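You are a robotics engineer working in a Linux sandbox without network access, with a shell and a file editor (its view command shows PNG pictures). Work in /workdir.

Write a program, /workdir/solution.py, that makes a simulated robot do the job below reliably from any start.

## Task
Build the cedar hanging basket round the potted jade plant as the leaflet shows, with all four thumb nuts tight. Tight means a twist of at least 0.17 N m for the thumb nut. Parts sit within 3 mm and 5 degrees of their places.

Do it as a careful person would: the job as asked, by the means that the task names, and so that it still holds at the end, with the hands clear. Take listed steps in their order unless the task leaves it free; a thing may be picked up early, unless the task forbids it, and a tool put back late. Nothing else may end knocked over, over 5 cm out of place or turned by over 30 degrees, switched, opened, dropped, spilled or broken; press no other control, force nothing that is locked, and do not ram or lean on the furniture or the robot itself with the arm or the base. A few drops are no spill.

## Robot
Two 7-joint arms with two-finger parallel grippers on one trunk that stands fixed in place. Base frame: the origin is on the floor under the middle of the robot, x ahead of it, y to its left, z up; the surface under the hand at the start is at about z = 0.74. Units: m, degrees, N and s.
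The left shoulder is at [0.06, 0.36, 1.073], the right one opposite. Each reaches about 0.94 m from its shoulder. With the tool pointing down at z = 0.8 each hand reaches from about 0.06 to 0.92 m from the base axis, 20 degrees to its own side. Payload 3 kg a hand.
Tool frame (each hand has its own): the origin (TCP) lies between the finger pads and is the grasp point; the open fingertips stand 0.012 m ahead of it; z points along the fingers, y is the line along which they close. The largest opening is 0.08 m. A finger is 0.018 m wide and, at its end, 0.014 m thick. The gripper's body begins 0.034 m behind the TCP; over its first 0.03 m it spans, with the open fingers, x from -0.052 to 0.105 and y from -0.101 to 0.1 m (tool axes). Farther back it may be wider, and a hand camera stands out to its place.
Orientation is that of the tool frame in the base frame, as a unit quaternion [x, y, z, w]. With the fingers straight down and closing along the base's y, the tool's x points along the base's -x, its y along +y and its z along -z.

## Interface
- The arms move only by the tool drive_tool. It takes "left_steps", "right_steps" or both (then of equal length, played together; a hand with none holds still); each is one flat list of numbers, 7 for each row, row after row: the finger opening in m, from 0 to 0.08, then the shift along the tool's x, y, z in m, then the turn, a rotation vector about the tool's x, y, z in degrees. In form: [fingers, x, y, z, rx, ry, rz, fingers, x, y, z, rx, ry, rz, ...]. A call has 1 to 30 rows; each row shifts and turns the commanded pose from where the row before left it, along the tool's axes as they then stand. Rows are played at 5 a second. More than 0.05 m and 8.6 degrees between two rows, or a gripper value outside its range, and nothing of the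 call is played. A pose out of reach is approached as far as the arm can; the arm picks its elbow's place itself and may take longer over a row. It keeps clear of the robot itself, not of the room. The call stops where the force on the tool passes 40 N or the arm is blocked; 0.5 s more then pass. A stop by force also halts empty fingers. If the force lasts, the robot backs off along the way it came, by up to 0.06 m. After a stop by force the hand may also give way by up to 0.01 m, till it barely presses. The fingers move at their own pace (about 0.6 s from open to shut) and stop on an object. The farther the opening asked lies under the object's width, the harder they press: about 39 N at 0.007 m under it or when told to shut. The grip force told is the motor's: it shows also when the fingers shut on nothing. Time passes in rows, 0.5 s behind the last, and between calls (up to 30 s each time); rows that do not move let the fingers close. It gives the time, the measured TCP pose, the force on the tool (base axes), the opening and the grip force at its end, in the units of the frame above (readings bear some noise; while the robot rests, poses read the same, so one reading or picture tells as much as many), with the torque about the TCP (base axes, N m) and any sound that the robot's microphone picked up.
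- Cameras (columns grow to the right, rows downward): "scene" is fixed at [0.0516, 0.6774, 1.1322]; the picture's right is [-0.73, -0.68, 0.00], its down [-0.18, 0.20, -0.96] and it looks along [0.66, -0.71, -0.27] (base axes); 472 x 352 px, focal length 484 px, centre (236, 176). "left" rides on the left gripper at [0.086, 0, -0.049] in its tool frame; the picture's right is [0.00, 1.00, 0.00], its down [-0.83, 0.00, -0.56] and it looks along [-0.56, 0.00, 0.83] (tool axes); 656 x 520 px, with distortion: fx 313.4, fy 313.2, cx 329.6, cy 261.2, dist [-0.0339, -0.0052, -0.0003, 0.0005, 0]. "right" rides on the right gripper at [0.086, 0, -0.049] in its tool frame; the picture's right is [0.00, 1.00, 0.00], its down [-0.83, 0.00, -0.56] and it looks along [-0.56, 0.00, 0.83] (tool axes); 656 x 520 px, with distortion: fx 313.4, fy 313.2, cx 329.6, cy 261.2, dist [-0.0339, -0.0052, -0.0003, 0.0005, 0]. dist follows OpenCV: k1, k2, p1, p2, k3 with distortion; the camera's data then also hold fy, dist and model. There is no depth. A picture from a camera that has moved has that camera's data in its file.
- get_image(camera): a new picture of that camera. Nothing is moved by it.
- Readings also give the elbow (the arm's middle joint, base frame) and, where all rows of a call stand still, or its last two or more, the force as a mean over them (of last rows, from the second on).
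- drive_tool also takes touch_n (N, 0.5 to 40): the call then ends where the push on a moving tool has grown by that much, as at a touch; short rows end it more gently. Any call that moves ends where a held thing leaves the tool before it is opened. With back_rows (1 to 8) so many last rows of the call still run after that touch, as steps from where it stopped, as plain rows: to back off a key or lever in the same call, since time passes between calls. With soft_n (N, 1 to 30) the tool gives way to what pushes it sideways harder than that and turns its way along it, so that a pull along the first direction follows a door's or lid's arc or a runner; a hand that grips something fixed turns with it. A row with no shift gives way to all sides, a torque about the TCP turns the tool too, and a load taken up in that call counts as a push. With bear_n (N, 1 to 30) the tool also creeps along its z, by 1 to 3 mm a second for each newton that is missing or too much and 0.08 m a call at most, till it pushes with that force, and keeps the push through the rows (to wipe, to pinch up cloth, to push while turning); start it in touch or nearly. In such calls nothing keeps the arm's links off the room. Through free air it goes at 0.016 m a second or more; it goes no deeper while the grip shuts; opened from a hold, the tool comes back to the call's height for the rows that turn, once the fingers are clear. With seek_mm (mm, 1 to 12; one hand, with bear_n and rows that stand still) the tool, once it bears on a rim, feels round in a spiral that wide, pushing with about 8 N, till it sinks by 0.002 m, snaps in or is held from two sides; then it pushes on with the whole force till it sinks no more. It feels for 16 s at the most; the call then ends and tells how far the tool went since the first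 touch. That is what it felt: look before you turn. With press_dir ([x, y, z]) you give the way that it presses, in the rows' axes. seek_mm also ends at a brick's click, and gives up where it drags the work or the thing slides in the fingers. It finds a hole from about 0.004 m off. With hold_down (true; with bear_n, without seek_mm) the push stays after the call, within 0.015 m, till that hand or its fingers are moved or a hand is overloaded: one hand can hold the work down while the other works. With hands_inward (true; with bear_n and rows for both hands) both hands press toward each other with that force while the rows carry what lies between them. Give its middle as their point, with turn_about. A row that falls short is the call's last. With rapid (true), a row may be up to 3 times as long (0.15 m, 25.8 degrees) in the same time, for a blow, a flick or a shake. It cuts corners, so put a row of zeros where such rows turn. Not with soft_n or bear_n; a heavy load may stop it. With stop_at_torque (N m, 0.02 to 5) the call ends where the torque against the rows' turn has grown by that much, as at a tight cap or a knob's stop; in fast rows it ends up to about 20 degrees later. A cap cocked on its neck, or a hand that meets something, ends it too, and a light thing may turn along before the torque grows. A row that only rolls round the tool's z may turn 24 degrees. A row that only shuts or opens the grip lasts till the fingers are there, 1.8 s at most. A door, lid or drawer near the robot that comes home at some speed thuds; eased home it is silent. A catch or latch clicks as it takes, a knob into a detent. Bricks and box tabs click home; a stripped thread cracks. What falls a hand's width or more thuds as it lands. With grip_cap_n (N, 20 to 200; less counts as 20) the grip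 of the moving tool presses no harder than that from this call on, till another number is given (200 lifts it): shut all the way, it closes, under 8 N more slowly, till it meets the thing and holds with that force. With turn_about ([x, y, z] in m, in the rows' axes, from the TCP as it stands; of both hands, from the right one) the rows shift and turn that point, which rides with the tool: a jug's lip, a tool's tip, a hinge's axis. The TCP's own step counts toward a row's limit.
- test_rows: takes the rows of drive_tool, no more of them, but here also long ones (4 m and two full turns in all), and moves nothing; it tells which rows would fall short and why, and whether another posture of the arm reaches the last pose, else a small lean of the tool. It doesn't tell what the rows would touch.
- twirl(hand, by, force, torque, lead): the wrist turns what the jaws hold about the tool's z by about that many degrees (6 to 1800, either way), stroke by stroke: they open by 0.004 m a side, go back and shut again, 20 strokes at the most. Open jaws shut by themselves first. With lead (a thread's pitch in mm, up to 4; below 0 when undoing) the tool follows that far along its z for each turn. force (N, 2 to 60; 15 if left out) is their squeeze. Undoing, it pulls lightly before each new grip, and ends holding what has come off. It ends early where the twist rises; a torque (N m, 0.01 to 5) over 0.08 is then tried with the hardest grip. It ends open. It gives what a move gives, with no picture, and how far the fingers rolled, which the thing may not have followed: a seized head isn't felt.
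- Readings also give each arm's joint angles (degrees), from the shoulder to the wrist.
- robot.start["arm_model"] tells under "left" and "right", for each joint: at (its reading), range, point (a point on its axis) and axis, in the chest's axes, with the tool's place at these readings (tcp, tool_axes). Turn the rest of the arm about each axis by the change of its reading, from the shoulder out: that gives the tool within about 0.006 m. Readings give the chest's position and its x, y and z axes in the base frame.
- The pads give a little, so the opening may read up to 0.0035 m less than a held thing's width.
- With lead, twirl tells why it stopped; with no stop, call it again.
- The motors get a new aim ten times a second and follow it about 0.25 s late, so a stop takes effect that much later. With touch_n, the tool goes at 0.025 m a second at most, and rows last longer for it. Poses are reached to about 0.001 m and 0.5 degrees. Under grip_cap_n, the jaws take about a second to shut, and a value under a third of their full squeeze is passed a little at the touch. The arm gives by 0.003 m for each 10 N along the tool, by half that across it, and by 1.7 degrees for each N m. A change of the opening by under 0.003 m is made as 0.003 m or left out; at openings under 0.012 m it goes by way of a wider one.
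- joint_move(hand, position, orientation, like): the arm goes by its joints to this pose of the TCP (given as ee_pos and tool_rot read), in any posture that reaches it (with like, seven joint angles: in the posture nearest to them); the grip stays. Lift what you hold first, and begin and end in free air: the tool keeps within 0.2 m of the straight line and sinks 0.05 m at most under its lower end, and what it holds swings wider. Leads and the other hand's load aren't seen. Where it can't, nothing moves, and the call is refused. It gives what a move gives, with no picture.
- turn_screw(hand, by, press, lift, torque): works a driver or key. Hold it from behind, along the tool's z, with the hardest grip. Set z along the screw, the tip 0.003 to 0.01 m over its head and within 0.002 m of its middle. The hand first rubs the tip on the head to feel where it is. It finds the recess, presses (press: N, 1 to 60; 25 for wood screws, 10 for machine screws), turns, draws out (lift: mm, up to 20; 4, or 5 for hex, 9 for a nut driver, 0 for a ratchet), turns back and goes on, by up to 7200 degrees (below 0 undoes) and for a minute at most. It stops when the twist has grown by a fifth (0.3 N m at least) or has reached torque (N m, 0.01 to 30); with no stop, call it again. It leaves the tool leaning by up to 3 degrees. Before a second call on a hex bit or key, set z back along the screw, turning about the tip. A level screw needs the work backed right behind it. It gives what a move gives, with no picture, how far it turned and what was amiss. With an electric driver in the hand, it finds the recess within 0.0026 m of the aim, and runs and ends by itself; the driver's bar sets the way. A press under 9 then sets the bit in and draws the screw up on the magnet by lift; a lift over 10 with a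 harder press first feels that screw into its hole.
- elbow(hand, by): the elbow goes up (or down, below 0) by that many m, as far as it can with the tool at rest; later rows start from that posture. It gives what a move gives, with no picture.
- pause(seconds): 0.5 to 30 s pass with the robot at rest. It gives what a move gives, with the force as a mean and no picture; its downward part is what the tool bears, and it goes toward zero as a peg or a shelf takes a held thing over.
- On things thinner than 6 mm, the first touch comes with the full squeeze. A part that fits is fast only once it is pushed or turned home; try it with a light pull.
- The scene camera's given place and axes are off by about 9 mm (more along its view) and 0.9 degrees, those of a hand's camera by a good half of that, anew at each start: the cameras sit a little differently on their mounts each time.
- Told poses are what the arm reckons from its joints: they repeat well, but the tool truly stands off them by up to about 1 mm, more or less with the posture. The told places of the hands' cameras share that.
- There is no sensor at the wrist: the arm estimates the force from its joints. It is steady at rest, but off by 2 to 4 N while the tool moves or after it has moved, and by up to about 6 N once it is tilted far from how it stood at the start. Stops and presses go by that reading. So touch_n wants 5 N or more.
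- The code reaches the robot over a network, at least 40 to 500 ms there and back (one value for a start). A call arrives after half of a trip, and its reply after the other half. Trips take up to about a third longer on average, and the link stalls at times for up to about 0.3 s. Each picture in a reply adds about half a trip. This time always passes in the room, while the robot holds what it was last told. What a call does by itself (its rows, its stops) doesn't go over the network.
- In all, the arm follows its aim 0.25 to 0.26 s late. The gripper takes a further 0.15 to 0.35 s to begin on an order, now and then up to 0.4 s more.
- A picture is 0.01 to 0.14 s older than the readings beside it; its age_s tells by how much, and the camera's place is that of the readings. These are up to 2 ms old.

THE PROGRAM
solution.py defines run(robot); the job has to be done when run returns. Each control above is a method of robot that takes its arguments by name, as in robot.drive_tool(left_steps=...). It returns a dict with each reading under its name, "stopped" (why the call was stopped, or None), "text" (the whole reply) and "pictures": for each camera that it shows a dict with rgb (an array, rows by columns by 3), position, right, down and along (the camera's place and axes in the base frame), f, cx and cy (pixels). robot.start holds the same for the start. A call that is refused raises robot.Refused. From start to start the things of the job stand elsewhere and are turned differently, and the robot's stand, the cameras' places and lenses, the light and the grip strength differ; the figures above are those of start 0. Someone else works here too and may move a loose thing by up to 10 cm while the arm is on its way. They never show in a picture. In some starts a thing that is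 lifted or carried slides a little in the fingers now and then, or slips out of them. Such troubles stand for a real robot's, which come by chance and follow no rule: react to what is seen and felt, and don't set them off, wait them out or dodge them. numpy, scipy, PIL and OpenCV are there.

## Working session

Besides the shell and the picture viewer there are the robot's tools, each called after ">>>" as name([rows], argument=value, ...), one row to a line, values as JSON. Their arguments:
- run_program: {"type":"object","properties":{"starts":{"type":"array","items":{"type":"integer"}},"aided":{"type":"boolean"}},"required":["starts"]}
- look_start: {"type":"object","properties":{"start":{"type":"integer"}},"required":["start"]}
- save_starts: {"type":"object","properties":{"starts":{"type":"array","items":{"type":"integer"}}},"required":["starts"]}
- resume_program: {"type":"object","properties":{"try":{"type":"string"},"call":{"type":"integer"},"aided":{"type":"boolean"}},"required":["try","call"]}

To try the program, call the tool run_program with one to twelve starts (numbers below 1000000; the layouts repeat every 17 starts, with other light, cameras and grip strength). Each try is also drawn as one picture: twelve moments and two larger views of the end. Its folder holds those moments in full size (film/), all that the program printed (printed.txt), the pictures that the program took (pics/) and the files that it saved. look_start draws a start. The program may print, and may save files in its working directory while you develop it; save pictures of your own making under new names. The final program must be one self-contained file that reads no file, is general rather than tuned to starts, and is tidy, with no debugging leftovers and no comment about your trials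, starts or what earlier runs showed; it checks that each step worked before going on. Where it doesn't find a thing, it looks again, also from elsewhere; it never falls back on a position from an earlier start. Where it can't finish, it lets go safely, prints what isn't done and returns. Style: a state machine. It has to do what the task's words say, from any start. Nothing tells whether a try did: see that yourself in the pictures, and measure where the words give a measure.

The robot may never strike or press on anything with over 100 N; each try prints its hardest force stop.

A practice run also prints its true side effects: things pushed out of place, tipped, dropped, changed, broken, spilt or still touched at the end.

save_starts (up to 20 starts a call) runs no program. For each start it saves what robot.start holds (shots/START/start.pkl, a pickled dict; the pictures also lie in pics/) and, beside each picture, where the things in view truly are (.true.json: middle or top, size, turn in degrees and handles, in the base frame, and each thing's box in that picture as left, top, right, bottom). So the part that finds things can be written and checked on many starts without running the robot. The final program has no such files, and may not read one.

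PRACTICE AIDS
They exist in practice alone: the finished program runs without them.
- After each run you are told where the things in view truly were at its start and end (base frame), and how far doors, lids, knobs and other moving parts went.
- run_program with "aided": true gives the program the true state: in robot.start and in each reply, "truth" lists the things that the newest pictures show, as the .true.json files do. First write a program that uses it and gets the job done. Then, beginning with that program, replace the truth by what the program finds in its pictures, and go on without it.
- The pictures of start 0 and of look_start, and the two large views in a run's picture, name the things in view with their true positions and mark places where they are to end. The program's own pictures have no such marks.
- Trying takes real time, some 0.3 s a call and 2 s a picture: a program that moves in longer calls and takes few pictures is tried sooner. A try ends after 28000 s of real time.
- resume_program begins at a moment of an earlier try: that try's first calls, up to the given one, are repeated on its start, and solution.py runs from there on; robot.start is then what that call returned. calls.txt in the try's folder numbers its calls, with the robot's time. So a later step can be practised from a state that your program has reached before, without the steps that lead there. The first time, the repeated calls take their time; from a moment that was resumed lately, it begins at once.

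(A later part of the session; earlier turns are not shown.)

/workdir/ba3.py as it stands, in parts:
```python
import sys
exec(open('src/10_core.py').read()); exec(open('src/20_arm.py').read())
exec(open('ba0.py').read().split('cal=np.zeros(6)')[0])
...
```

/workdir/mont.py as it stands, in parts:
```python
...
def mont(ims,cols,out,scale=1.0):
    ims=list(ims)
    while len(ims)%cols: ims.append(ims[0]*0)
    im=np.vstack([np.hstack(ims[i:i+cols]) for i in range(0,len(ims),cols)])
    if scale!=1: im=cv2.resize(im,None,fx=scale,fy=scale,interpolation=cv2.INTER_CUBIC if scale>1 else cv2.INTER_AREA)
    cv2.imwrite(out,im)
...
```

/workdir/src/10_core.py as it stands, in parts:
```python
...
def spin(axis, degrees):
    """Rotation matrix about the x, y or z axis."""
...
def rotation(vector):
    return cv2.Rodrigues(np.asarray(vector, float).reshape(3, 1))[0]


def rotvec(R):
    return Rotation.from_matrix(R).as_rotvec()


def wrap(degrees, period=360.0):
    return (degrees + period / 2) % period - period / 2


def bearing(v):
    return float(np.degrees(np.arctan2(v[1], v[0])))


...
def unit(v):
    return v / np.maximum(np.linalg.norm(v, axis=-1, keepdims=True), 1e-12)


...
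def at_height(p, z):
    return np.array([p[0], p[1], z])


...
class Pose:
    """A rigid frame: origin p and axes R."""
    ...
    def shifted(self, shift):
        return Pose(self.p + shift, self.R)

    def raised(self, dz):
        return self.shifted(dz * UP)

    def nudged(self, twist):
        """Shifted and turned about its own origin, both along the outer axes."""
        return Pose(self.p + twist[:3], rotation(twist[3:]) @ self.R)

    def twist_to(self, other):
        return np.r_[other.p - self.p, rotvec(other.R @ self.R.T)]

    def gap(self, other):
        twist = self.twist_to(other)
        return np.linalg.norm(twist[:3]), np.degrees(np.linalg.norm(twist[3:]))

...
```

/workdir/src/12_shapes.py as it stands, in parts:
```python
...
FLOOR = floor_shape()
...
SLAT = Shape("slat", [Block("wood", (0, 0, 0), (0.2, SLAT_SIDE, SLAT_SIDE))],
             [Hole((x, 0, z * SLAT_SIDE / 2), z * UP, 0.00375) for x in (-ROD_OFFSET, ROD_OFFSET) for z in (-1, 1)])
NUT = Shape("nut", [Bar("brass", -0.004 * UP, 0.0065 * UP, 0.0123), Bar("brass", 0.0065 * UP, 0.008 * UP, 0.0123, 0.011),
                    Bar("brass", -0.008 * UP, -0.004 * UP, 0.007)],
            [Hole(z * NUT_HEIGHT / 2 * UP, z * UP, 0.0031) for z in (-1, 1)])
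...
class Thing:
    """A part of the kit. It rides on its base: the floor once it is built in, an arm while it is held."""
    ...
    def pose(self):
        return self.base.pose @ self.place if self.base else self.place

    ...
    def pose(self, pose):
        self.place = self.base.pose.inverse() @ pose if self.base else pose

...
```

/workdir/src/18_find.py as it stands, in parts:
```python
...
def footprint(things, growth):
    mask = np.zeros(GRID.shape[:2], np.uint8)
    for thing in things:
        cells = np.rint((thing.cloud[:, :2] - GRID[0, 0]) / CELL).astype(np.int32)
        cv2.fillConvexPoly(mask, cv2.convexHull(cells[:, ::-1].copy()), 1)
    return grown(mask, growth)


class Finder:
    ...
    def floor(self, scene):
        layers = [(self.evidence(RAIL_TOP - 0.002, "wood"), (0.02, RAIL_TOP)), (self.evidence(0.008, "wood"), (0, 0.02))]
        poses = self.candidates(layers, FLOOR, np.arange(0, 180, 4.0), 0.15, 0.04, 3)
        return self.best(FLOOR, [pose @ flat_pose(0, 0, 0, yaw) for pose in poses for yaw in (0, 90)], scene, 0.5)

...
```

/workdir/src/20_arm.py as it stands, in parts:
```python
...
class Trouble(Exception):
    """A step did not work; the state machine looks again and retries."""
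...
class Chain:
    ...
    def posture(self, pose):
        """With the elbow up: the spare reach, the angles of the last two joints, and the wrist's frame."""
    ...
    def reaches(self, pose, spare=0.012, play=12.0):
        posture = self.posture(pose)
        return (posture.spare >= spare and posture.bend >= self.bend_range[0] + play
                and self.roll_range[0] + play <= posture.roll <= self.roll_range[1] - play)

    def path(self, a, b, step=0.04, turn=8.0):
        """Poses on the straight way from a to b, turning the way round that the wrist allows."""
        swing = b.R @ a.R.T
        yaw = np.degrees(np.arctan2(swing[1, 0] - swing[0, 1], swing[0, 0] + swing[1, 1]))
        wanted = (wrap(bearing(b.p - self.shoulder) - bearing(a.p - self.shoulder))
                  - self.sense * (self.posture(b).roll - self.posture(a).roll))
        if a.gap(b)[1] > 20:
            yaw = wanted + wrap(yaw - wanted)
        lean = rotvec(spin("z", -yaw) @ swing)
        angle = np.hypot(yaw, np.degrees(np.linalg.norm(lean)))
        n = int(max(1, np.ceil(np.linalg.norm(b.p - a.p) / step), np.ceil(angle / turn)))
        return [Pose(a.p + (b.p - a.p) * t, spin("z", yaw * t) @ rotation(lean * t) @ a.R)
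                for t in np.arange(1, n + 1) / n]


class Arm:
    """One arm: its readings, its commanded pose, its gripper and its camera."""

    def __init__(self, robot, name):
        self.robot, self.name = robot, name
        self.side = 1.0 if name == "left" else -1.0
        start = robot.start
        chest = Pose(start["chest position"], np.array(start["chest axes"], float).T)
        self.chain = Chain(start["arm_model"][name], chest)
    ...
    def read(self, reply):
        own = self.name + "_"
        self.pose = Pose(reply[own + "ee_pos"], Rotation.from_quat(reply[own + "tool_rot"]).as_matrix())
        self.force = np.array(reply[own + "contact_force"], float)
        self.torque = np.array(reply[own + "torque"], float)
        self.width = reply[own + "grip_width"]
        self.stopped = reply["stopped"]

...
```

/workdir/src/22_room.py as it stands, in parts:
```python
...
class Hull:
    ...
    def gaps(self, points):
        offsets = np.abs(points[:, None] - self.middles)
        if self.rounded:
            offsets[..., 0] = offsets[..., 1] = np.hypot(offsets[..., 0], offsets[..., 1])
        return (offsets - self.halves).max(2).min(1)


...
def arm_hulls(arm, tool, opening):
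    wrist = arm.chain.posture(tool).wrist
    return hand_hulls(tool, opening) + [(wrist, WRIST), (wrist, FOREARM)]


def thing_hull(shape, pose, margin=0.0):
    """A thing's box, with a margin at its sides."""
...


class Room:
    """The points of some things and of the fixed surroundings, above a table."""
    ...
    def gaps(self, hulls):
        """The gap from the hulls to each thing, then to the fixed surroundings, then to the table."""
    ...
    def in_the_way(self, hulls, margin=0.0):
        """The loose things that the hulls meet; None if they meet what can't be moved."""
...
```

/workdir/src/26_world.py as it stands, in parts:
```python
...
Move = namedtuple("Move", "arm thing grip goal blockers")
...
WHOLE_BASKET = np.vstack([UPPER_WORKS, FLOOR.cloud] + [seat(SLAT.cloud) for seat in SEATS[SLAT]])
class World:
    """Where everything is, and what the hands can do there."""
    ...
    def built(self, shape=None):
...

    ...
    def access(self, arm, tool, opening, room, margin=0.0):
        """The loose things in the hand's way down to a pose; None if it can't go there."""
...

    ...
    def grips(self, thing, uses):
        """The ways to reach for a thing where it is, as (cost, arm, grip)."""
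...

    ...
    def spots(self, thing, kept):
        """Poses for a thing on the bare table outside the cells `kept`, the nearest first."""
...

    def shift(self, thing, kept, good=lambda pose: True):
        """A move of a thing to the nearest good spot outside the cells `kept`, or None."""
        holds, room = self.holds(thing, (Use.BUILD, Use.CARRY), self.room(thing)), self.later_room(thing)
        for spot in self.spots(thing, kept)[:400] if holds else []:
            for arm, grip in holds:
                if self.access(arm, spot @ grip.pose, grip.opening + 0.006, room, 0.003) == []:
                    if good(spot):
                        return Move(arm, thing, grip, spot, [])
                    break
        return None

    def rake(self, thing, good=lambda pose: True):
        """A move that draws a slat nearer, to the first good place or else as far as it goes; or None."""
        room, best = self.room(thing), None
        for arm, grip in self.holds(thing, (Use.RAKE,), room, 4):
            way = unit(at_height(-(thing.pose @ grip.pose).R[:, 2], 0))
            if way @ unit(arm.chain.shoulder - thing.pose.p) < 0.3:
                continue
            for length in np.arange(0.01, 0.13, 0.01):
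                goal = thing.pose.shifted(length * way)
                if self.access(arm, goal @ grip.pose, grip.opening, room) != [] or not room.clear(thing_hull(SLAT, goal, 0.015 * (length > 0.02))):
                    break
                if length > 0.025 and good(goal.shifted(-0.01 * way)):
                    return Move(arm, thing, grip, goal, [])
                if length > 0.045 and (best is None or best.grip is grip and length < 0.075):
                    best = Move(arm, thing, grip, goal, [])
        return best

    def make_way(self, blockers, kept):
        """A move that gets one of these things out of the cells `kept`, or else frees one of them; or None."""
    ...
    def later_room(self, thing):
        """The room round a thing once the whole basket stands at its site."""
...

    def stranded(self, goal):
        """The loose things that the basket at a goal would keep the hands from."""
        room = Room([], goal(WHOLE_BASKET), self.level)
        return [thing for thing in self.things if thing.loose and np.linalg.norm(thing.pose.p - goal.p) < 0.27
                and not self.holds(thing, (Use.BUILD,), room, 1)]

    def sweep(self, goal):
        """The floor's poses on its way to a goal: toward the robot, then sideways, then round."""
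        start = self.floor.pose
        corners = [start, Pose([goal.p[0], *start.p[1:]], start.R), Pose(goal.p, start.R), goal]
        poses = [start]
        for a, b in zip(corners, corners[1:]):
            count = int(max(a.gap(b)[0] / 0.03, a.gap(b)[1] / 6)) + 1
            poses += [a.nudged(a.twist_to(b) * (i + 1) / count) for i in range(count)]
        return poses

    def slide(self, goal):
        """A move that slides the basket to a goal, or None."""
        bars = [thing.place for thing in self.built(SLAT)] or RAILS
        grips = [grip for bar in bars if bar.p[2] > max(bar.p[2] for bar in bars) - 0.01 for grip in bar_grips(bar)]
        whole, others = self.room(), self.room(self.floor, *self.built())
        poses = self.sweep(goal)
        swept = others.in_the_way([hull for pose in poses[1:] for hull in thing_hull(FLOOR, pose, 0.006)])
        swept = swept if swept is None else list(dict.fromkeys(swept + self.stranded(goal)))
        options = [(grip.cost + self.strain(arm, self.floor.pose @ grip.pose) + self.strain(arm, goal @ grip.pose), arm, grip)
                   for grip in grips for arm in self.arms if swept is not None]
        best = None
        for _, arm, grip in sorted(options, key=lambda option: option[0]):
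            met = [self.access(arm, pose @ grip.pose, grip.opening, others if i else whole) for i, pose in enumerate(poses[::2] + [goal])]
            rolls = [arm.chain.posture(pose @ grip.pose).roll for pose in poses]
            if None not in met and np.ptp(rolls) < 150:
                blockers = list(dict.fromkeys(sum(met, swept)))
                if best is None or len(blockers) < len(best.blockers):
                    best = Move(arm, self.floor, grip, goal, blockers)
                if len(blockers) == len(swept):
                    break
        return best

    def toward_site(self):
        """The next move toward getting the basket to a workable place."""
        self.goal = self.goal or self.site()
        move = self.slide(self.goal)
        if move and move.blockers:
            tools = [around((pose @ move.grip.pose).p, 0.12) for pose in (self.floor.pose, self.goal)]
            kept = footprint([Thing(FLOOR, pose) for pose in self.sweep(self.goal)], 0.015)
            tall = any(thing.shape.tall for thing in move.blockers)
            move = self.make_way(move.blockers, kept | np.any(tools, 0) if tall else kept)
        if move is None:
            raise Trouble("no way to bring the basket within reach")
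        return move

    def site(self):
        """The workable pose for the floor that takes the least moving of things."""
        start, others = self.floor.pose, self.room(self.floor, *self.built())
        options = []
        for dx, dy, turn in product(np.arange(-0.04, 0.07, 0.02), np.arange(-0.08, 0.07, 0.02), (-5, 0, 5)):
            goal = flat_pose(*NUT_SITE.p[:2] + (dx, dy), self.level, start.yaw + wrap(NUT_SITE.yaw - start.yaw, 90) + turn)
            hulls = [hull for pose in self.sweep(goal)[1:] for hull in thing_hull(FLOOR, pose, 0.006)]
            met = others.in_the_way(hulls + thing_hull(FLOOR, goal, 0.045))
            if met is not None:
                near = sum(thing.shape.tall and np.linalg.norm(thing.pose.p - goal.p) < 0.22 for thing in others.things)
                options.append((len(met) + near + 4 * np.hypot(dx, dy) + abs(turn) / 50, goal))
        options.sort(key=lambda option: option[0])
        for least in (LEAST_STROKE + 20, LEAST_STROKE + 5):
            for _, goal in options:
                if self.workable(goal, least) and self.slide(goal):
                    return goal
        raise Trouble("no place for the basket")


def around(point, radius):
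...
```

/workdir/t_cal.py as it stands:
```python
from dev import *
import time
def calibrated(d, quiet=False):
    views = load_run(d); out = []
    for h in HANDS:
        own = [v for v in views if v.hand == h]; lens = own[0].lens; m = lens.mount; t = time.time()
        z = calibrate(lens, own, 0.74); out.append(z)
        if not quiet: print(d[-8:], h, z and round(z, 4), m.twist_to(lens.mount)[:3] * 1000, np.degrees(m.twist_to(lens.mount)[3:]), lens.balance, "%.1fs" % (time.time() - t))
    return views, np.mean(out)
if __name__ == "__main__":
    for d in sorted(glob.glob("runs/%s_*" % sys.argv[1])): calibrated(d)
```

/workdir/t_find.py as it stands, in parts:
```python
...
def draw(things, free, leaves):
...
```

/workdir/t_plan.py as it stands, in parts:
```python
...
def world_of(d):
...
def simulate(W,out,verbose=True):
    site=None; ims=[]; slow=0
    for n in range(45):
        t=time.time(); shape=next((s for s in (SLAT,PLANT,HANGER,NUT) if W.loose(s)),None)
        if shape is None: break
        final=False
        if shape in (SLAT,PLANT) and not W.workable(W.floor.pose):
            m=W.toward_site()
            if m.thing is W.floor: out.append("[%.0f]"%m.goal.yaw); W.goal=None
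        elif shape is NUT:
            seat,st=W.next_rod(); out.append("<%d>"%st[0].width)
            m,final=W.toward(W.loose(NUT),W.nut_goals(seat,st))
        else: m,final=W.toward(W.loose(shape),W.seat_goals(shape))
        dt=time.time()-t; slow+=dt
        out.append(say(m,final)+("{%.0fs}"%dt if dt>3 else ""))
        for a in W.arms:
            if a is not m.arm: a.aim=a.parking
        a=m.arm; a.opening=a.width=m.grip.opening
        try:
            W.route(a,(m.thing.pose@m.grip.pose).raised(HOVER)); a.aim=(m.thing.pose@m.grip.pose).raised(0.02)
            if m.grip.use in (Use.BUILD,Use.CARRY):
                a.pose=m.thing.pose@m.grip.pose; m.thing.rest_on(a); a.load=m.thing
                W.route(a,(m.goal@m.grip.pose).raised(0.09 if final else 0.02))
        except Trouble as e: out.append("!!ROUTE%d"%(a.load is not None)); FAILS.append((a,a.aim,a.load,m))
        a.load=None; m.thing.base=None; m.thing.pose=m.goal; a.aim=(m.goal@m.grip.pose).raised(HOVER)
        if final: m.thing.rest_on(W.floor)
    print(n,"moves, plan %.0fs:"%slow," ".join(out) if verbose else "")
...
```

View /workdir/start0/pics/000_scene.png

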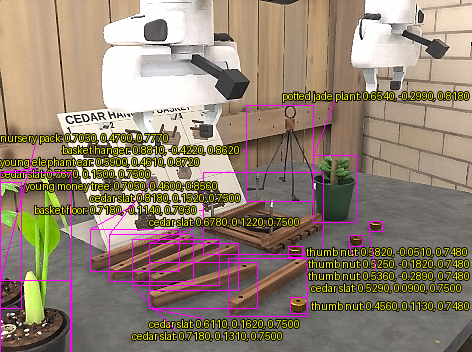

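```bash
cd /workdir; cat t_find.py; ls runs; ls runs/014_start35 | head -40
```

```text
from t_cal import *
NAMES = {"basket floor": FLOOR, "cedar slat": SLAT, "potted jade plant": PLANT, "basket hanger": HANGER, "thumb nut": NUT}
def truth_of(views):
    T = {}
    for v in views:
        t = v.truth["things"] if isinstance(v.truth, dict) else (v.truth or [])
        for x in t: T[(x["name"], tuple(x["centre"]))] = x
    return list(T.values())
def report(things, T):
    out = []
    for name, shape in NAMES.items():
        errs = []
        for x in [x for x in T if x["name"] == name]:
            own = [t for t in things if t.shape is shape]
            if not own: errs.append((999, 999)); continue
            t = min(own, key=lambda t: np.linalg.norm(t.pose.p[:2] - x["centre"][:2]))
            errs.append((1000 * np.linalg.norm(t.pose.p[:2] - x["centre"][:2]), 0 if shape is NUT else abs(wrap(t.pose.yaw - x["yaw"], 180))))
        out.append("%s %d/%d %.1f %.1f" % (shape.name, sum(t.shape is shape for t in things), len(errs), *np.max(errs + [(0, 0)], 0)))
    return " | ".join(out)
def draw(things, free, leaves):
    im = np.full(GRID.shape[:2] + (3,), 200, np.uint8); im[~free] = (60, 60, 60); c = np.rint((leaves[leaves[:, 2] < 0.75, :2] - GRID[0, 0]) / CELL).astype(int); c = c[(c < GRID.shape[:2]).all(1)]; im[c[:, 0], c[:, 1]] = (0, 0, 255)
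    for t in things:
        c = np.rint((t.cloud[:, :2] - GRID[0, 0]) / CELL).astype(int); c = c[(c >= 0).all(1) & (c < GRID.shape[:2]).all(1)]
        im[c[:, 0], c[:, 1]] = {"slat": (40, 80, 200), "floor": (0, 40, 120), "nut": (0, 200, 255), "plant": (0, 100, 0), "hanger": (0, 0, 0)}[t.shape.name]
    return im[::-1, ::-1].copy()
if __name__ == "__main__":
    ims = []
    for d in sorted(sum([glob.glob("runs/%s*" % a) for a in sys.argv[1:]], [])):
        views, level = calibrated(d, True); t0 = time.time()
        F = Finder(views, level); things = []; shares = []
        old = F.tried
        def tried(*a, **k):
            r = old(*a, **k); shares.append("%s%.2f" % (a[0].name[0], r[0])); return r
        F.tried = tried
        for f in (F.floor, F.plant, F.hanger):
            t = f(things); things += [t] if t else []
        things += F.slats(things, 6); things += F.nuts(things, 4)
        T = truth_of(views) or json.load(open("shots/0/pics/000_right.true.json"))["things"]
        print(d[-7:], "%.4f" % level, report(things, T), "%.0fs" % (time.time() - t0))
        if os.environ.get("V"): print("    ", " ".join(shares))
        free, leaves = F.surroundings(things)
        pickle.dump(dict(things=[(t.shape.name, t.pose.p, t.pose.R) for t in things], free=free, leaves=leaves, level=level), open(d + "/world.pkl", "wb"))
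        im = draw(things, free, leaves); cv2.putText(im, d.split("start")[1], (5, 320), 0, 0.8, (0, 0, 255), 2); ims.append(im)
    mont(ims, min(3, len(ims)), "v/m.png", 1.0 if len(ims) < 10 else 0.8)
002_start1
003_start0
004_start0
005_start0
006_start0
006_start1
006_start17
006_start4
008_start0
009_start0
010_start0
011_start0
012_start0
012_start1
012_start2
012_start3
012_start4
012_start5
012_start6
012_start7
013_start3
014_start35
014_start36
014_start37
014_start38
014_start39
014_start40
014_start41
014_start42
014_start49
015_start37
calls.txt
film
film.png
log.txt
pics
printed.txt
solution.py
v001.pkl
v002.pkl
v003.pkl
v004.pkl
v005.pkl
v006.pkl
v007.pkl
v008.pkl
v009.pkl
v010.pkl
v011.pkl
v012.pkl
v013.pkl
v014.pkl
v015.pkl
v016.pkl
v017.pkl
v018.pkl
world.pkl
```

```bash
cd /workdir; python3 - <<'EOF'
import re
s=open('src/26_world.py').read()
old=s[s.index("    def shift(self, thing, kept"):s.index("    def rake(self")]
new='''    def shift(self, thing, kept, good=None):
        """A move of a thing to the nearest good spot outside the cells `kept`, or None."""
        holds, room = self.holds(thing, (Use.BUILD, Use.CARRY), self.room(thing)), self.later_room(thing)
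        good = good or (lambda pose: self.holds(Thing(thing.shape, pose), (Use.BUILD,), room, 1))
        for spot in self.spots(thing, kept)[:400] if holds else []:
            for arm, grip in holds:
                if self.access(arm, spot @ grip.pose, grip.opening + 0.006, room, 0.003) == []:
                    if good(spot):
                        return Move(arm, thing, grip, spot, [])
                    break
        return None

'''
s=s.replace(old,new)
old=s[s.index("    def stranded(self"):s.index("    def sweep(self")]
new='''    def stranded(self, goal):
        """The loose things that the basket at a goal would keep the hands from."""
        empty, room = Room([], np.empty((0, 3)), self.level), Room([], goal(WHOLE_BASKET), self.level)
        return [thing for thing in self.things if thing.loose and np.linalg.norm(thing.pose.p - goal.p) < 0.27
                and self.holds(thing, (Use.BUILD,), empty, 1) and not self.holds(thing, (Use.BUILD,), room, 1)]

'''
s=s.replace(old,new)
open('src/26_world.py','w').write(s)
EOF
time python3 t_plan.py 014
```

```text
{'slat': [4, 68, 0, 42], 'nut': [18, 18, 0, 0], 'plant': [2, 0, 0, 0], 'hanger': [6, 28, 0, 0]}
start35 18 moves, plan 19s: r:Bs(0.46,-0.04)>(0.39,0.15){8s} r:Bn(0.54,-0.24)>(0.42,-0.30){3s} l:Bn(0.54,-0.12)>(0.57,0.12) l:Bn(0.56,-0.06)>(0.57,0.18) [57] r:Sf(0.72,-0.16)>(0.50,-0.10) l:*s(0.39,0.15)>(0.43,-0.06) l:*s(0.65,0.10)>(0.57,-0.14) l:*s(0.46,0.21)>(0.54,-0.03) l:*s(0.71,0.14)>(0.46,-0.17) l:*s(0.76,0.11)>(0.57,-0.14) l:Rs(0.83,0.17)>(0.80,0.17) l:*s(0.80,0.17)>(0.43,-0.06) r:*p(0.57,-0.44)>(0.50,-0.10) r:*h(0.85,-0.46)>(0.50,-0.10) <90> r:*n(0.42,-0.30)>(0.52,-0.21) <120> l:*n(0.56,0.05)>(0.48,0.01) <120> r:*n(0.57,0.12)>(0.39,-0.12) <120> l:*n(0.57,0.18)>(0.61,-0.08)
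start36 17 moves, plan 10s: r:Bs(0.40,0.01)>(0.42,0.09){4s} l:Bn(0.60,-0.06)>(0.54,0.06) [52] r:Sf(0.75,-0.13)>(0.52,-0.12) l:*s(0.42,0.09)>(0.46,-0.07) l:*s(0.68,0.10)>(0.58,-0.17) l:*s(0.62,0.14)>(0.57,-0.06) l:*s(0.73,0.14)>(0.47,-0.18) l:*s(0.78,0.12)>(0.46,-0.07) l:Rs(0.84,0.14)>(0.80,0.14) l:*s(0.80,0.14)>(0.58,-0.17) r:*p(0.61,-0.46)>(0.52,-0.12) r:Ch(0.89,-0.45)>(0.81,-0.45) r:*h(0.81,-0.45)>(0.52,-0.12) <100> r:*n(0.74,-0.34)>(0.53,-0.23) <120> l:*n(0.54,0.06)>(0.51,-0.01) <120> r:*n(0.77,-0.28)>(0.41,-0.13) <120> l:*n(0.62,0.00)>(0.63,-0.11)
start37 19 moves, plan 18s: r:Bs(0.48,0.13)>(0.48,0.15){6s} r:Bn(0.52,-0.21)>(0.39,-0.27) l:Bn(0.52,-0.09)>(0.39,0.06) [57] r:Sf(0.71,-0.13)>(0.50,-0.08) l:*s(0.69,0.12)>(0.57,-0.12) l:*s(0.48,0.15)>(0.43,-0.04) l:*s(0.63,0.18)>(0.54,-0.01) l:*s(0.75,0.13)>(0.46,-0.15) l:Rs(0.79,0.10)>(0.76,0.11) l:*s(0.76,0.11)>(0.57,-0.12) l:Rs(0.83,0.13)>(0.78,0.13) l:*s(0.78,0.13)>(0.43,-0.04) r:*p(0.49,-0.34)>(0.50,-0.08) r:*h(0.78,-0.48)>(0.50,-0.08) <99> r:*n(0.39,-0.27)>(0.52,-0.19) <120> l:*n(0.39,0.06)>(0.48,0.03) <120> r:*n(0.79,-0.27)>(0.39,-0.10) <120> r:Bn(0.83,-0.35)>(0.45,-0.27){3s} <120> l:*n(0.45,-0.27)>(0.61,-0.06)
start38 19 moves, plan 19s: r:Bn(0.50,-0.07)>(0.42,-0.15){7s} l:Bs(0.51,0.12)>(0.51,0.21) l:Bn(0.55,-0.03)>(0.45,0.09) r:Bn(0.58,-0.20)>(0.42,-0.21) l:Bs(0.61,0.09)>(0.63,0.18) [57] r:Sf(0.72,-0.16)>(0.56,-0.06) l:*s(0.39,0.07)>(0.49,-0.02) l:*s(0.63,0.18)>(0.63,-0.10) l:*s(0.51,0.21)>(0.60,0.01) l:*s(0.71,0.17)>(0.52,-0.13) l:*s(0.78,0.15)>(0.49,-0.02) l:Rs(0.83,0.13)>(0.78,0.13) l:*s(0.78,0.13)>(0.63,-0.10) r:*p(0.60,-0.38)>(0.56,-0.06) r:*h(0.89,-0.41)>(0.56,-0.06) <99> r:*n(0.58,-0.28)>(0.58,-0.17) <120> l:*n(0.45,0.09)>(0.54,0.05) <120> r:*n(0.42,-0.15)>(0.45,-0.08) <120> l:*n(0.42,-0.21)>(0.67,-0.04)
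start39 20 moves, plan 21s: r:Bs(0.42,0.01)>(0.45,0.15){7s} r:Bn(0.45,-0.11)>(0.42,-0.27){3s} l:Bn(0.54,-0.15)>(0.63,0.06) l:Bs(0.57,0.11)>(0.57,0.18) r:Cn(0.57,-0.21)>(0.45,-0.33) [57] r:Sf(0.71,-0.13)>(0.50,-0.06) r:*s(0.45,0.15)>(0.43,-0.02) l:*s(0.57,0.18)>(0.57,-0.10) l:*s(0.78,0.17)>(0.54,0.01) l:*s(0.69,0.11)>(0.46,-0.13) l:*s(0.73,0.14)>(0.57,-0.10) l:Rs(0.84,0.13)>(0.81,0.13) l:*s(0.81,0.13)>(0.43,-0.02) !!ROUTE0 r:*p(0.58,-0.32)>(0.50,-0.06) r:*h(0.71,-0.50)>(0.50,-0.06) <109> r:*n(0.42,-0.27)>(0.52,-0.17) <120> l:*n(0.63,0.06)>(0.48,0.05) <120> r:*n(0.45,-0.33)>(0.39,-0.08) <120> r:Bn(0.69,-0.31)>(0.48,-0.27) <120> l:*n(0.48,-0.27)>(0.61,-0.04)
start40 17 moves, plan 10s: r:Cs(0.55,-0.15)>(0.60,-0.42){3s} [52] r:Sf(0.73,-0.13)>(0.50,-0.12) l:*s(0.59,0.13)>(0.44,-0.07) r:*s(0.44,0.13)>(0.56,-0.17) l:*s(0.71,0.22)>(0.55,-0.06) r:*s(0.60,-0.42)>(0.45,-0.18) l:Rs(0.77,0.09)>(0.74,0.08) l:*s(0.74,0.08)>(0.44,-0.07) l:Rs(0.84,0.16)>(0.81,0.16) l:*s(0.81,0.16)>(0.56,-0.17) !!ROUTE0 r:*p(0.46,-0.35)>(0.50,-0.12) r:*h(0.78,-0.48)>(0.50,-0.12) <100> r:*n(0.66,-0.28)>(0.51,-0.23) <120> l:*n(0.65,0.22)>(0.49,-0.01) <120> r:*n(0.76,-0.27)>(0.39,-0.13) <120> r:Cn(0.83,-0.31)>(0.69,0.03){3s} <120> l:*n(0.69,0.03)>(0.61,-0.11)
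start41 18 moves, plan 15s: l:Bn(0.55,0.00)>(0.45,0.09){6s} r:Bn(0.56,-0.20)>(0.45,-0.27) r:Bn(0.58,-0.15)>(0.39,-0.24) [57] r:Sf(0.73,-0.10)>(0.50,-0.10) l:*s(0.57,0.13)>(0.43,-0.06) l:*s(0.62,0.12)>(0.57,-0.14) l:*s(0.68,0.15)>(0.54,-0.03) l:*s(0.73,0.12)>(0.46,-0.17) l:*s(0.79,0.13)>(0.57,-0.14) l:Rs(0.84,0.15)>(0.81,0.15) l:*s(0.81,0.15)>(0.43,-0.06) r:*p(0.62,-0.34)>(0.50,-0.10) r:Ch(0.91,-0.42)>(0.81,-0.42) r:*h(0.81,-0.42)>(0.50,-0.10) <90> r:*n(0.45,-0.27)>(0.52,-0.21) <120> l:*n(0.45,0.09)>(0.48,0.01) <120> r:*n(0.39,-0.24)>(0.39,-0.12) <120> l:*n(0.53,0.11)>(0.61,-0.08)
start42 r:Bs(0.52,-0.00)>(0.51,0.21){4s} r:Bn(0.62,-0.20)>(0.69,-0.33) l:Bn(0.63,-0.09)>(0.42,0.15) r:Bn(0.66,-0.27)>(0.75,-0.33) 
   FAIL Trouble('no way to bring the basket within reach')
start49 23 moves, plan 14s: l:Bs(0.48,-0.03)>(0.48,0.24){3s} r:Bp(0.52,-0.24)>(0.48,-0.36) l:Bs(0.62,0.10)>(0.63,0.24) r:Bn(0.63,-0.25)>(0.60,-0.33) r:Bn(0.64,-0.13)>(0.78,-0.33) l:Bs(0.71,0.09)>(0.69,0.12) [57] r:Sf(0.80,-0.18)>(0.50,0.00) l:*s(0.69,0.12)>(0.57,-0.04) l:*s(0.48,0.24)>(0.43,0.04) l:*s(0.63,0.24)>(0.54,0.07) l:*s(0.77,0.12)>(0.46,-0.07) l:Rs(0.84,0.09)>(0.80,0.09) l:*s(0.80,0.09)>(0.57,-0.04) !!ROUTE0 l:Rs(0.89,0.09)>(0.80,0.09) !!ROUTE0 l:*s(0.80,0.09)>(0.43,0.04) !!ROUTE0 r:*p(0.48,-0.36)>(0.50,0.00) r:*h(0.79,-0.50)>(0.50,0.00) <115> r:Bn(0.60,-0.39)>(0.48,-0.27) <115> l:*n(0.48,-0.27)>(0.61,0.02) <119> r:*n(0.60,-0.33)>(0.52,-0.11) <120> r:Bn(0.70,-0.35)>(0.51,-0.24) <120> l:*n(0.51,-0.24)>(0.48,0.11) <120> r:*n(0.78,-0.33)>(0.39,-0.02)
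real	2m24.838s
user	2m24.215s
sys	0m0.418s
```

```bash
cd /workdir; cat > t_dbg.py <<'EOF'
from t_plan import *
import t_plan
old=World.route
def route(self, arm, goal):
    try: return old(self, arm, goal)
    except Trouble:
        room=self.room(arm.load)
        print("\nfrom",arm.name,arm.aim.p,arm.aim.yaw,arm.aim.tilt,"to",goal.p,goal.yaw,goal.tilt)
        for z in (1.0,1.1,1.15,1.25):
            ends=[arm.aim,goal]
            for zz in np.arange(min(arm.aim.p[2], goal.p[2]), z+.001, 0.015):
                higher = [end.raised(max(0.0, zz - end.p[2])) for end in ends]
                ends = [new if arm.chain.reaches(new, 0.008, 3.0) else old for new, old in zip(higher, ends)]
            way=[ends[0]]+arm.chain.path(*ends,0.02,6.0)
            bad=[]
            for i,t in enumerate(way):
                p=arm.chain.posture(t); g=room.gaps(arm_hulls(arm,t,max(arm.opening,arm.width)))
                if not arm.chain.reaches(t,0.003,3.0): bad.append("%d:reach %.3f %.0f %.0f"%(i,p.spare,p.bend,p.roll))
                elif g.min()<0: bad.append("%d:%s"%(i,([x.shape.name for x in room.things]+["fixed","table"])[g.argmin()]))
            print(z,ends[0].p,ends[1].p,len(way),bad[:3],bad[-2:])
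        raise
World.route=route
for d in sys.argv[1:]:
    W=world_of("runs/014_start"+d); simulate(W,[],False)
EOF
python3 t_dbg.py 39 49
```

```text
from left [0.8235 0.1346 0.8301] 0.4685277678821338 135.0 to [0.8083 0.1305 0.8156] -89.53147223211786 165.00000000000003
1.0 [0.8235 0.1346 0.9956] [0.8083 0.1305 0.9956] 47 ['13:reach -0.010 94 -75', '14:reach -0.023 97 -69', '15:reach -0.036 100 -62'] ['40:reach -0.012 95 67', '41:reach -0.004 93 73']
1.1 [0.8235 0.1346 1.1006] [0.8083 0.1305 1.0856] 47 ['11:reach -0.002 93 -89', '12:reach -0.017 97 -82', '13:reach -0.031 100 -75'] ['44:reach -0.004 94 92', '45:reach 0.003 88 98']
1.15 [0.8235 0.1346 1.1456] [0.8083 0.1305 1.0856] 47 ['10:reach 0.002 88 -96', '11:reach -0.012 95 -89', '12:reach -0.026 99 -82'] ['44:reach -0.004 94 92', '45:reach 0.002 89 98']
1.25 [0.8235 0.1346 1.2506] [0.8083 0.1305 1.0856] 47 ['8:reach -0.000 88 -112', '9:reach -0.013 92 -104', '10:reach -0.026 96 -96'] ['44:reach -0.006 95 92', '45:reach 0.002 89 98']
20 moves, plan 21s: 

from left [0.8116 0.0906 0.8299] -5.314961738287664 135.0 to [0.796  0.0881 0.8155] -95.31496173828766 165.00000000000003
1.0 [0.8116 0.0906 0.9955] [0.796  0.0881 0.9955] 47 ['13:reach -0.006 92 -78', '14:reach -0.019 96 -71', '15:reach -0.032 99 -65'] ['41:reach -0.009 94 70', '42:reach -0.001 92 76']
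1.1 [0.8116 0.0906 1.1005] [0.796  0.0881 1.0705] 47 ['11:reach 0.003 87 -92', '12:reach -0.011 95 -85', '13:reach -0.025 98 -78'] ['44:reach -0.004 94 89', '45:reach 0.002 88 95']
1.15 [0.8116 0.0906 1.1455] [0.796  0.0881 1.0705] 47 ['11:reach -0.007 93 -92', '12:reach -0.021 97 -85', '13:reach -0.035 100 -78'] ['44:reach -0.005 94 89', '45:reach 0.002 89 95']
1.25 [0.8116 0.0906 1.2505] [0.796  0.0881 1.0705] 47 ['9:reach -0.008 90 -107', '10:reach -0.021 94 -100', '11:reach -0.034 98 -92'] ['44:reach -0.006 94 89', '45:reach 0.001 89 95']

from left [ 0.5649 -0.0469  0.8875] -123.00000000000001 165.00000000000003 to [0.9017 0.1149 0.8299] -1.0096944972163693 135.0
1.0 [ 0.5649 -0.0469  0.9949] [0.9017 0.1149 0.9949] 41 ['12:reach 0.000 112 13', '13:reach -0.010 114 8', '14:reach -0.019 115 2'] ['28:reach -0.011 93 -77', '29:reach -0.002 89 -85']
1.1 [ 0.5649 -0.0469  1.0999] [0.9017 0.1149 1.0999] 41 ['10:reach -0.006 118 25', '11:reach -0.017 119 19', '12:reach -0.028 121 13'] ['30:reach -0.013 91 -92', '31:reach -0.003 87 -101']
1.15 [ 0.5649 -0.0469  1.1449] [0.9017 0.1149 1.1449] 41 ['8:reach 0.002 114 37', '9:reach -0.010 120 31', '10:reach -0.022 121 25'] ['32:reach -0.006 85 -109', '33:reach 0.002 76 -117']
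1.25 [ 0.5649 -0.0469  1.2499] [0.9017 0.1149 1.2049] 41 ['5:reach -0.006 119 56', '6:reach -0.018 121 50', '7:reach -0.030 123 43'] ['35:reach -0.004 74 -133', '36:reach 0.002 66 -141']

from left [0.8117 0.1164 0.8299] -1.0096944972163693 135.0 to [0.7958 0.0827 0.8155] -91.00969449721637 165.00000000000003
1.0 [0.8117 0.1164 0.9955] [0.7958 0.0827 0.9955] 47 ['13:reach -0.008 94 -74', '14:reach -0.021 98 -68', '15:reach -0.034 101 -62'] ['40:reach -0.012 95 68', '41:reach -0.004 93 75']
1.1 [0.8117 0.1164 1.1005] [0.7958 0.0827 1.0705] 47 ['11:reach 0.001 91 -88', '12:reach -0.013 97 -81', '13:reach -0.028 100 -74'] ['43:reach -0.007 94 87', '44:reach -0.000 93 94']
1.15 [0.8117 0.1164 1.1455] [0.7958 0.0827 1.0705] 47 ['11:reach -0.008 95 -88', '12:reach -0.023 99 -81', '13:reach -0.037 102 -74'] ['43:reach -0.008 95 87', '44:reach -0.001 93 94']
1.25 [0.8117 0.1164 1.2505] [0.7958 0.0827 1.0705] 47 ['9:reach -0.009 92 -103', '10:reach -0.023 96 -96', '11:reach -0.036 100 -88'] ['43:reach -0.010 95 87', '44:reach -0.002 93 94']
23 moves, plan 15s: 
```

```bash
cd /workdir; python3 - <<'EOF'
s=open('src/20_arm.py').read()
old=s[s.index("    def path(self, a, b"):s.index("class Arm:")]
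new='''    def within(self, pose, spare=0.008):
        """The pose itself, or drawn toward the shoulder if it lies too far out."""
        inward = at_height(self.shoulder - pose.p, 0)
        for _ in range(4 * (inward @ inward > 0.25)):
            lack = spare - self.posture(pose).spare
            if lack <= 0:
                break
            pose = pose.shifted((lack + 0.001) * unit(inward))
        return pose

    def path(self, a, b, step=0.04, turn=8.0):
        """Poses from a to b: as straight as the reach allows, and turning the way round that the wrist allows."""
        swing = b.R @ a.R.T
        yaw = np.degrees(np.arctan2(swing[1, 0] - swing[0, 1], swing[0, 0] + swing[1, 1]))
        wanted = (wrap(bearing(b.p - self.shoulder) - bearing(a.p - self.shoulder))
                  - self.sense * (self.posture(b).roll - self.posture(a).roll))
        if a.gap(b)[1] > 20:
            yaw = wanted + wrap(yaw - wanted)
        lean = rotvec(spin("z", -yaw) @ swing)
        angle = np.hypot(yaw, np.degrees(np.linalg.norm(lean)))
        n = int(max(1, np.ceil(np.linalg.norm(b.p - a.p) / step), np.ceil(angle / turn)))
        way = [Pose(a.p + (b.p - a.p) * t, spin("z", yaw * t) @ rotation(lean * t) @ a.R) for t in np.arange(1, n) / n]
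        poses = [a]
        for pose in [self.within(pose) for pose in way] + [b]:
            last, parts = poses[-1], int(np.linalg.norm(pose.p - poses[-1].p) / (step + 0.005)) + 1
            poses += [last.nudged(last.twist_to(pose) * (i + 1) / parts) for i in range(parts)]
        return poses[1:]


'''
s=s.replace(old,new)
open('src/20_arm.py','w').write(s)
EOF
cat > t_dbg2.py <<'EOF'
from t_plan import *
d=sys.argv[1]
W=world_of("runs/014_start"+d); out=[]
try: simulate(W,out)
except Trouble as e: print(out,e)
print("goal",W.goal.p,W.goal.yaw)
m=W.slide(W.goal); print(m and [(t.shape.name,t.pose.p) for t in m.blockers])
for t in m.blockers: print(len(W.holds(t,(Use.BUILD,Use.CARRY),W.room(t))), len(W.spots(t,False)))
mont([draw(W.things,W.free,W.fixed)],1,"v/m.png")
EOF
python3 t_dbg.py 39 49; python3 t_dbg2.py 42
```

```text
20 moves, plan 19s: 
23 moves, plan 14s: 
['r:Bs(0.52,-0.00)>(0.51,0.21){4s}', 'r:Bn(0.62,-0.20)>(0.69,-0.33)', 'l:Bn(0.63,-0.09)>(0.42,0.15)', 'r:Bn(0.66,-0.27)>(0.75,-0.33)'] no way to bring the basket within reach
goal [ 0.5    -0.02    0.7403] 57.00000000000001
[('slat', array([ 0.7666, -0.0486,  0.7503]))]
0 627
```

View /workdir/v/m.png

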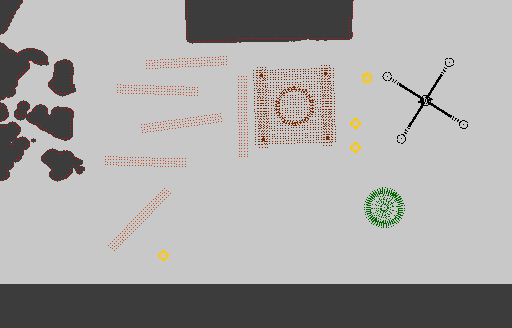

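```bash
cd /workdir; cat >> t_dbg2.py <<'EOF'
print(W.floor.pose.p,W.floor.pose.yaw)
t=m.blockers[0]; room=W.room(t)
from collections import Counter
c=Counter()
for cost,arm,grip in W.grips(t,(Use.BUILD,Use.CARRY)):
    tool=t.pose@grip.pose
    g=room.gaps(arm_hulls(arm,tool,grip.opening)); c[(arm.name,arm.chain.reaches(tool.raised(HOVER)),tuple((x.shape.name,round(v,3)) for x,v in zip(room.things,g) if v<0))]+=1
print(c.most_common(12))
others=W.room(W.floor); print([(i,[x.shape.name for x in others.in_the_way(thing_hull(FLOOR,p,0.006))]) for i,p in enumerate(W.sweep(W.goal))][:6], W.stranded(W.goal))
EOF
python3 t_dbg2.py 42 | tail -3
```

```text
[ 0.7931 -0.1778  0.7403] 91.750272577412
[(('right', np.True_, (('floor', np.float64(-0.018)),)), 6), (('right', np.True_, (('floor', np.float64(-0.003)),)), 4), (('right', np.True_, (('floor', np.float64(-0.022)),)), 4), (('left', np.True_, (('floor', np.float64(-0.018)),)), 4), (('left', np.True_, (('floor', np.float64(-0.022)),)), 4), (('right', np.True_, (('floor', np.float64(-0.017)),)), 4), (('right', np.True_, (('floor', np.float64(-0.004)),)), 2), (('right', np.True_, (('floor', np.float64(-0.015)),)), 2), (('left', np.True_, (('floor', np.float64(-0.015)),)), 2), (('right', np.True_, (('floor', np.float64(-0.016)),)), 2), (('right', np.True_, (('floor', np.float64(-0.019)),)), 2), (('left', np.True_, (('floor', np.float64(-0.005)),)), 2)]
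[(0, []), (1, []), (2, []), (3, []), (4, []), (5, [])] [<dev.Thing object at 0x7efdd3f609e0>]
```

```bash
cd /workdir; python3 - <<'EOF'
s=open('src/26_world.py').read()
old=s[s.index("    def stranded(self"):s.index("    def sweep(self")]
new='''    def tidy(self, kept=False):
        """A move that puts aside a thing that the whole basket would keep the hands from, or None."""
        site = self.goal or self.floor.pose
        empty, room = Room([], np.empty((0, 3)), self.level), Room([], site(WHOLE_BASKET), self.level)
        stranded = [thing for thing in self.things if thing.loose and np.linalg.norm(thing.pose.p - site.p) < 0.27
                    and self.holds(thing, (Use.BUILD,), empty, 1) and not self.holds(thing, (Use.BUILD,), room, 1)]
        return next(filter(None, (self.shift(thing, kept) for thing in stranded)), None)

'''
s=s.replace(old,new)
s=s.replace('''        swept = swept if swept is None else list(dict.fromkeys(swept + self.stranded(goal)))
''','')
old=s[s.index("    def toward_site(self"):s.index("    def site(self")]
new='''    def toward_site(self):
        """The next move toward getting the basket to a workable place."""
        self.goal = self.goal or self.site()
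        move = self.slide(self.goal)
        kept = footprint([Thing(FLOOR, pose) for pose in self.sweep(self.goal)], 0.015)
        if move and move.blockers:
            tools = [around((pose @ move.grip.pose).p, 0.12) for pose in (self.floor.pose, self.goal)]
            tall = any(thing.shape.tall for thing in move.blockers)
            move = self.make_way(move.blockers, kept | np.any(tools, 0) if tall else kept)
        elif move:
            move = self.tidy(kept) or move
        if move is None:
            self.goal = None
            raise Trouble("no way to bring the basket within reach")
        return move

'''
s=s.replace(old,new)
open('src/26_world.py','w').write(s)
s=open('t_plan.py').read()
s=s.replace('''        elif shape is NUT:''','''        elif shape is SLAT and not W.built() and W.tidy(): m=W.tidy(); out.append("tidy")
        elif shape is NUT:''')
open('t_plan.py','w').write(s)
EOF
time python3 t_plan.py 014 | cut -c1-420
```

```text
{'slat': [4, 68, 0, 42], 'nut': [18, 18, 0, 0], 'plant': [2, 0, 0, 0], 'hanger': [6, 28, 0, 0]}
start35 18 moves, plan 8s: r:Bs(0.46,-0.04)>(0.39,0.15) r:Bn(0.54,-0.24)>(0.42,-0.30) l:Bn(0.54,-0.12)>(0.57,0.12) l:Bn(0.56,-0.06)>(0.57,0.18) [57] r:Sf(0.72,-0.16)>(0.50,-0.10) l:*s(0.39,0.15)>(0.43,-0.06) l:*s(0.65,0.10)>(0.57,-0.14) l:*s(0.46,0.21)>(0.54,-0.03) l:*s(0.71,0.14)>(0.46,-0.17) l:*s(0.76,0.11)>(0.57,-0.14) l:Rs(0.83,0.17)>(0.80,0.17) l:*s(0.80,0.17)>(0.43,-0.06) r:*p(0.57,-0.44)>(0.50,-0.10) r:*h(0.85
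start36 17 moves, plan 7s: r:Bs(0.40,0.01)>(0.42,0.09) l:Bn(0.60,-0.06)>(0.54,0.06) [52] r:Sf(0.75,-0.13)>(0.52,-0.12) l:*s(0.42,0.09)>(0.46,-0.07) l:*s(0.68,0.10)>(0.58,-0.17) l:*s(0.62,0.14)>(0.57,-0.06) l:*s(0.73,0.14)>(0.47,-0.18) l:*s(0.78,0.12)>(0.46,-0.07) l:Rs(0.84,0.14)>(0.80,0.14) l:*s(0.80,0.14)>(0.58,-0.17) r:*p(0.61,-0.46)>(0.52,-0.12) r:Ch(0.89,-0.45)>(0.81,-0.45) r:*h(0.81,-0.45)>(0.52,-0.12) <100> r:*
start37 19 moves, plan 11s: r:Bn(0.52,-0.21)>(0.39,-0.27) l:Bn(0.52,-0.09)>(0.39,0.06) r:Bs(0.48,0.13)>(0.48,0.15) [57] r:Sf(0.71,-0.13)>(0.50,-0.08) l:*s(0.69,0.12)>(0.57,-0.12) l:*s(0.48,0.15)>(0.43,-0.04) l:*s(0.63,0.18)>(0.54,-0.01) l:*s(0.75,0.13)>(0.46,-0.15) l:Rs(0.79,0.10)>(0.76,0.11) l:*s(0.76,0.11)>(0.57,-0.12) l:Rs(0.83,0.13)>(0.78,0.13) l:*s(0.78,0.13)>(0.43,-0.04) r:*p(0.49,-0.34)>(0.50,-0.08) r:*h(0.78,
start38 19 moves, plan 9s: r:Bn(0.50,-0.07)>(0.42,-0.15) l:Bs(0.51,0.12)>(0.51,0.21) l:Bn(0.55,-0.03)>(0.45,0.09) r:Bn(0.58,-0.20)>(0.42,-0.21) l:Bs(0.61,0.09)>(0.63,0.18) [57] r:Sf(0.72,-0.16)>(0.56,-0.06) l:*s(0.39,0.07)>(0.49,-0.02) l:*s(0.63,0.18)>(0.63,-0.10) l:*s(0.51,0.21)>(0.60,0.01) l:*s(0.71,0.17)>(0.52,-0.13) l:*s(0.78,0.15)>(0.49,-0.02) l:Rs(0.83,0.13)>(0.78,0.13) l:*s(0.78,0.13)>(0.63,-0.10) r:*p(0.60,-0
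start39 20 moves, plan 11s: r:Bs(0.42,0.01)>(0.45,0.15) r:Bn(0.45,-0.11)>(0.42,-0.27) l:Bn(0.54,-0.15)>(0.63,0.06) l:Bs(0.57,0.11)>(0.57,0.18) r:Cn(0.57,-0.21)>(0.45,-0.33) [57] r:Sf(0.71,-0.13)>(0.50,-0.06) r:*s(0.45,0.15)>(0.43,-0.02) l:*s(0.57,0.18)>(0.57,-0.10) l:*s(0.78,0.17)>(0.54,0.01) l:*s(0.69,0.11)>(0.46,-0.13) l:*s(0.73,0.14)>(0.57,-0.10) l:Rs(0.84,0.13)>(0.81,0.13) l:*s(0.81,0.13)>(0.43,-0.02) r:*p(0.58,-
start40 17 moves, plan 10s: r:Cs(0.55,-0.15)>(0.60,-0.42){3s} [52] r:Sf(0.73,-0.13)>(0.50,-0.12) l:*s(0.59,0.13)>(0.44,-0.07) r:*s(0.44,0.13)>(0.56,-0.17) l:*s(0.71,0.22)>(0.55,-0.06) r:*s(0.60,-0.42)>(0.45,-0.18) l:Rs(0.77,0.09)>(0.74,0.08) l:*s(0.74,0.08)>(0.44,-0.07) l:Rs(0.84,0.16)>(0.81,0.16) l:*s(0.81,0.16)>(0.56,-0.17) r:*p(0.46,-0.35)>(0.50,-0.12) r:*h(0.78,-0.48)>(0.50,-0.12) <100> r:*n(0.66,-0.28)>(0.51,-0.
start41 18 moves, plan 8s: l:Bn(0.55,0.00)>(0.45,0.09) r:Bn(0.56,-0.20)>(0.45,-0.27) r:Bn(0.58,-0.15)>(0.39,-0.24) [57] r:Sf(0.73,-0.10)>(0.50,-0.10) l:*s(0.57,0.13)>(0.43,-0.06) l:*s(0.62,0.12)>(0.57,-0.14) l:*s(0.68,0.15)>(0.54,-0.03) l:*s(0.73,0.12)>(0.46,-0.17) l:*s(0.79,0.13)>(0.57,-0.14) l:Rs(0.84,0.15)>(0.81,0.15) l:*s(0.81,0.15)>(0.43,-0.06) r:*p(0.62,-0.34)>(0.50,-0.10) r:Ch(0.91,-0.42)>(0.81,-0.42) r:*h(0.8
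start42 22 moves, plan 13s: r:Bs(0.52,-0.00)>(0.51,0.21) r:Bn(0.62,-0.20)>(0.69,-0.33) l:Bn(0.63,-0.09)>(0.42,0.15) r:Bn(0.66,-0.27)>(0.75,-0.33) [57] r:Sf(0.79,-0.18)>(0.50,-0.02) tidy r:Cs(0.77,-0.05)>(0.75,-0.12) l:*s(0.51,0.21)>(0.43,0.02) l:*s(0.65,0.20)>(0.57,-0.06) r:*s(0.75,-0.12)>(0.54,0.05) l:*s(0.75,0.10)>(0.46,-0.09) l:Rs(0.83,0.17)>(0.79,0.17) l:*s(0.79,0.17)>(0.57,-0.06) l:Rs(0.90,0.09)>(0.83,0.09) l:Rs
start49 23 moves, plan 13s: l:Bs(0.48,-0.03)>(0.48,0.24) r:Bp(0.52,-0.24)>(0.48,-0.36) l:Bs(0.62,0.10)>(0.63,0.24) r:Bn(0.63,-0.25)>(0.60,-0.33) r:Bn(0.64,-0.13)>(0.78,-0.33) l:Bs(0.71,0.09)>(0.69,0.12) [57] r:Sf(0.80,-0.18)>(0.50,0.00) l:*s(0.69,0.12)>(0.57,-0.04) l:*s(0.48,0.24)>(0.43,0.04) l:*s(0.63,0.24)>(0.54,0.07) l:*s(0.77,0.12)>(0.46,-0.07) l:Rs(0.84,0.09)>(0.80,0.09) l:*s(0.80,0.09)>(0.57,-0.04) l:Rs(0.89,0.
real	1m44.223s
user	1m44.188s
sys	0m0.144s
```

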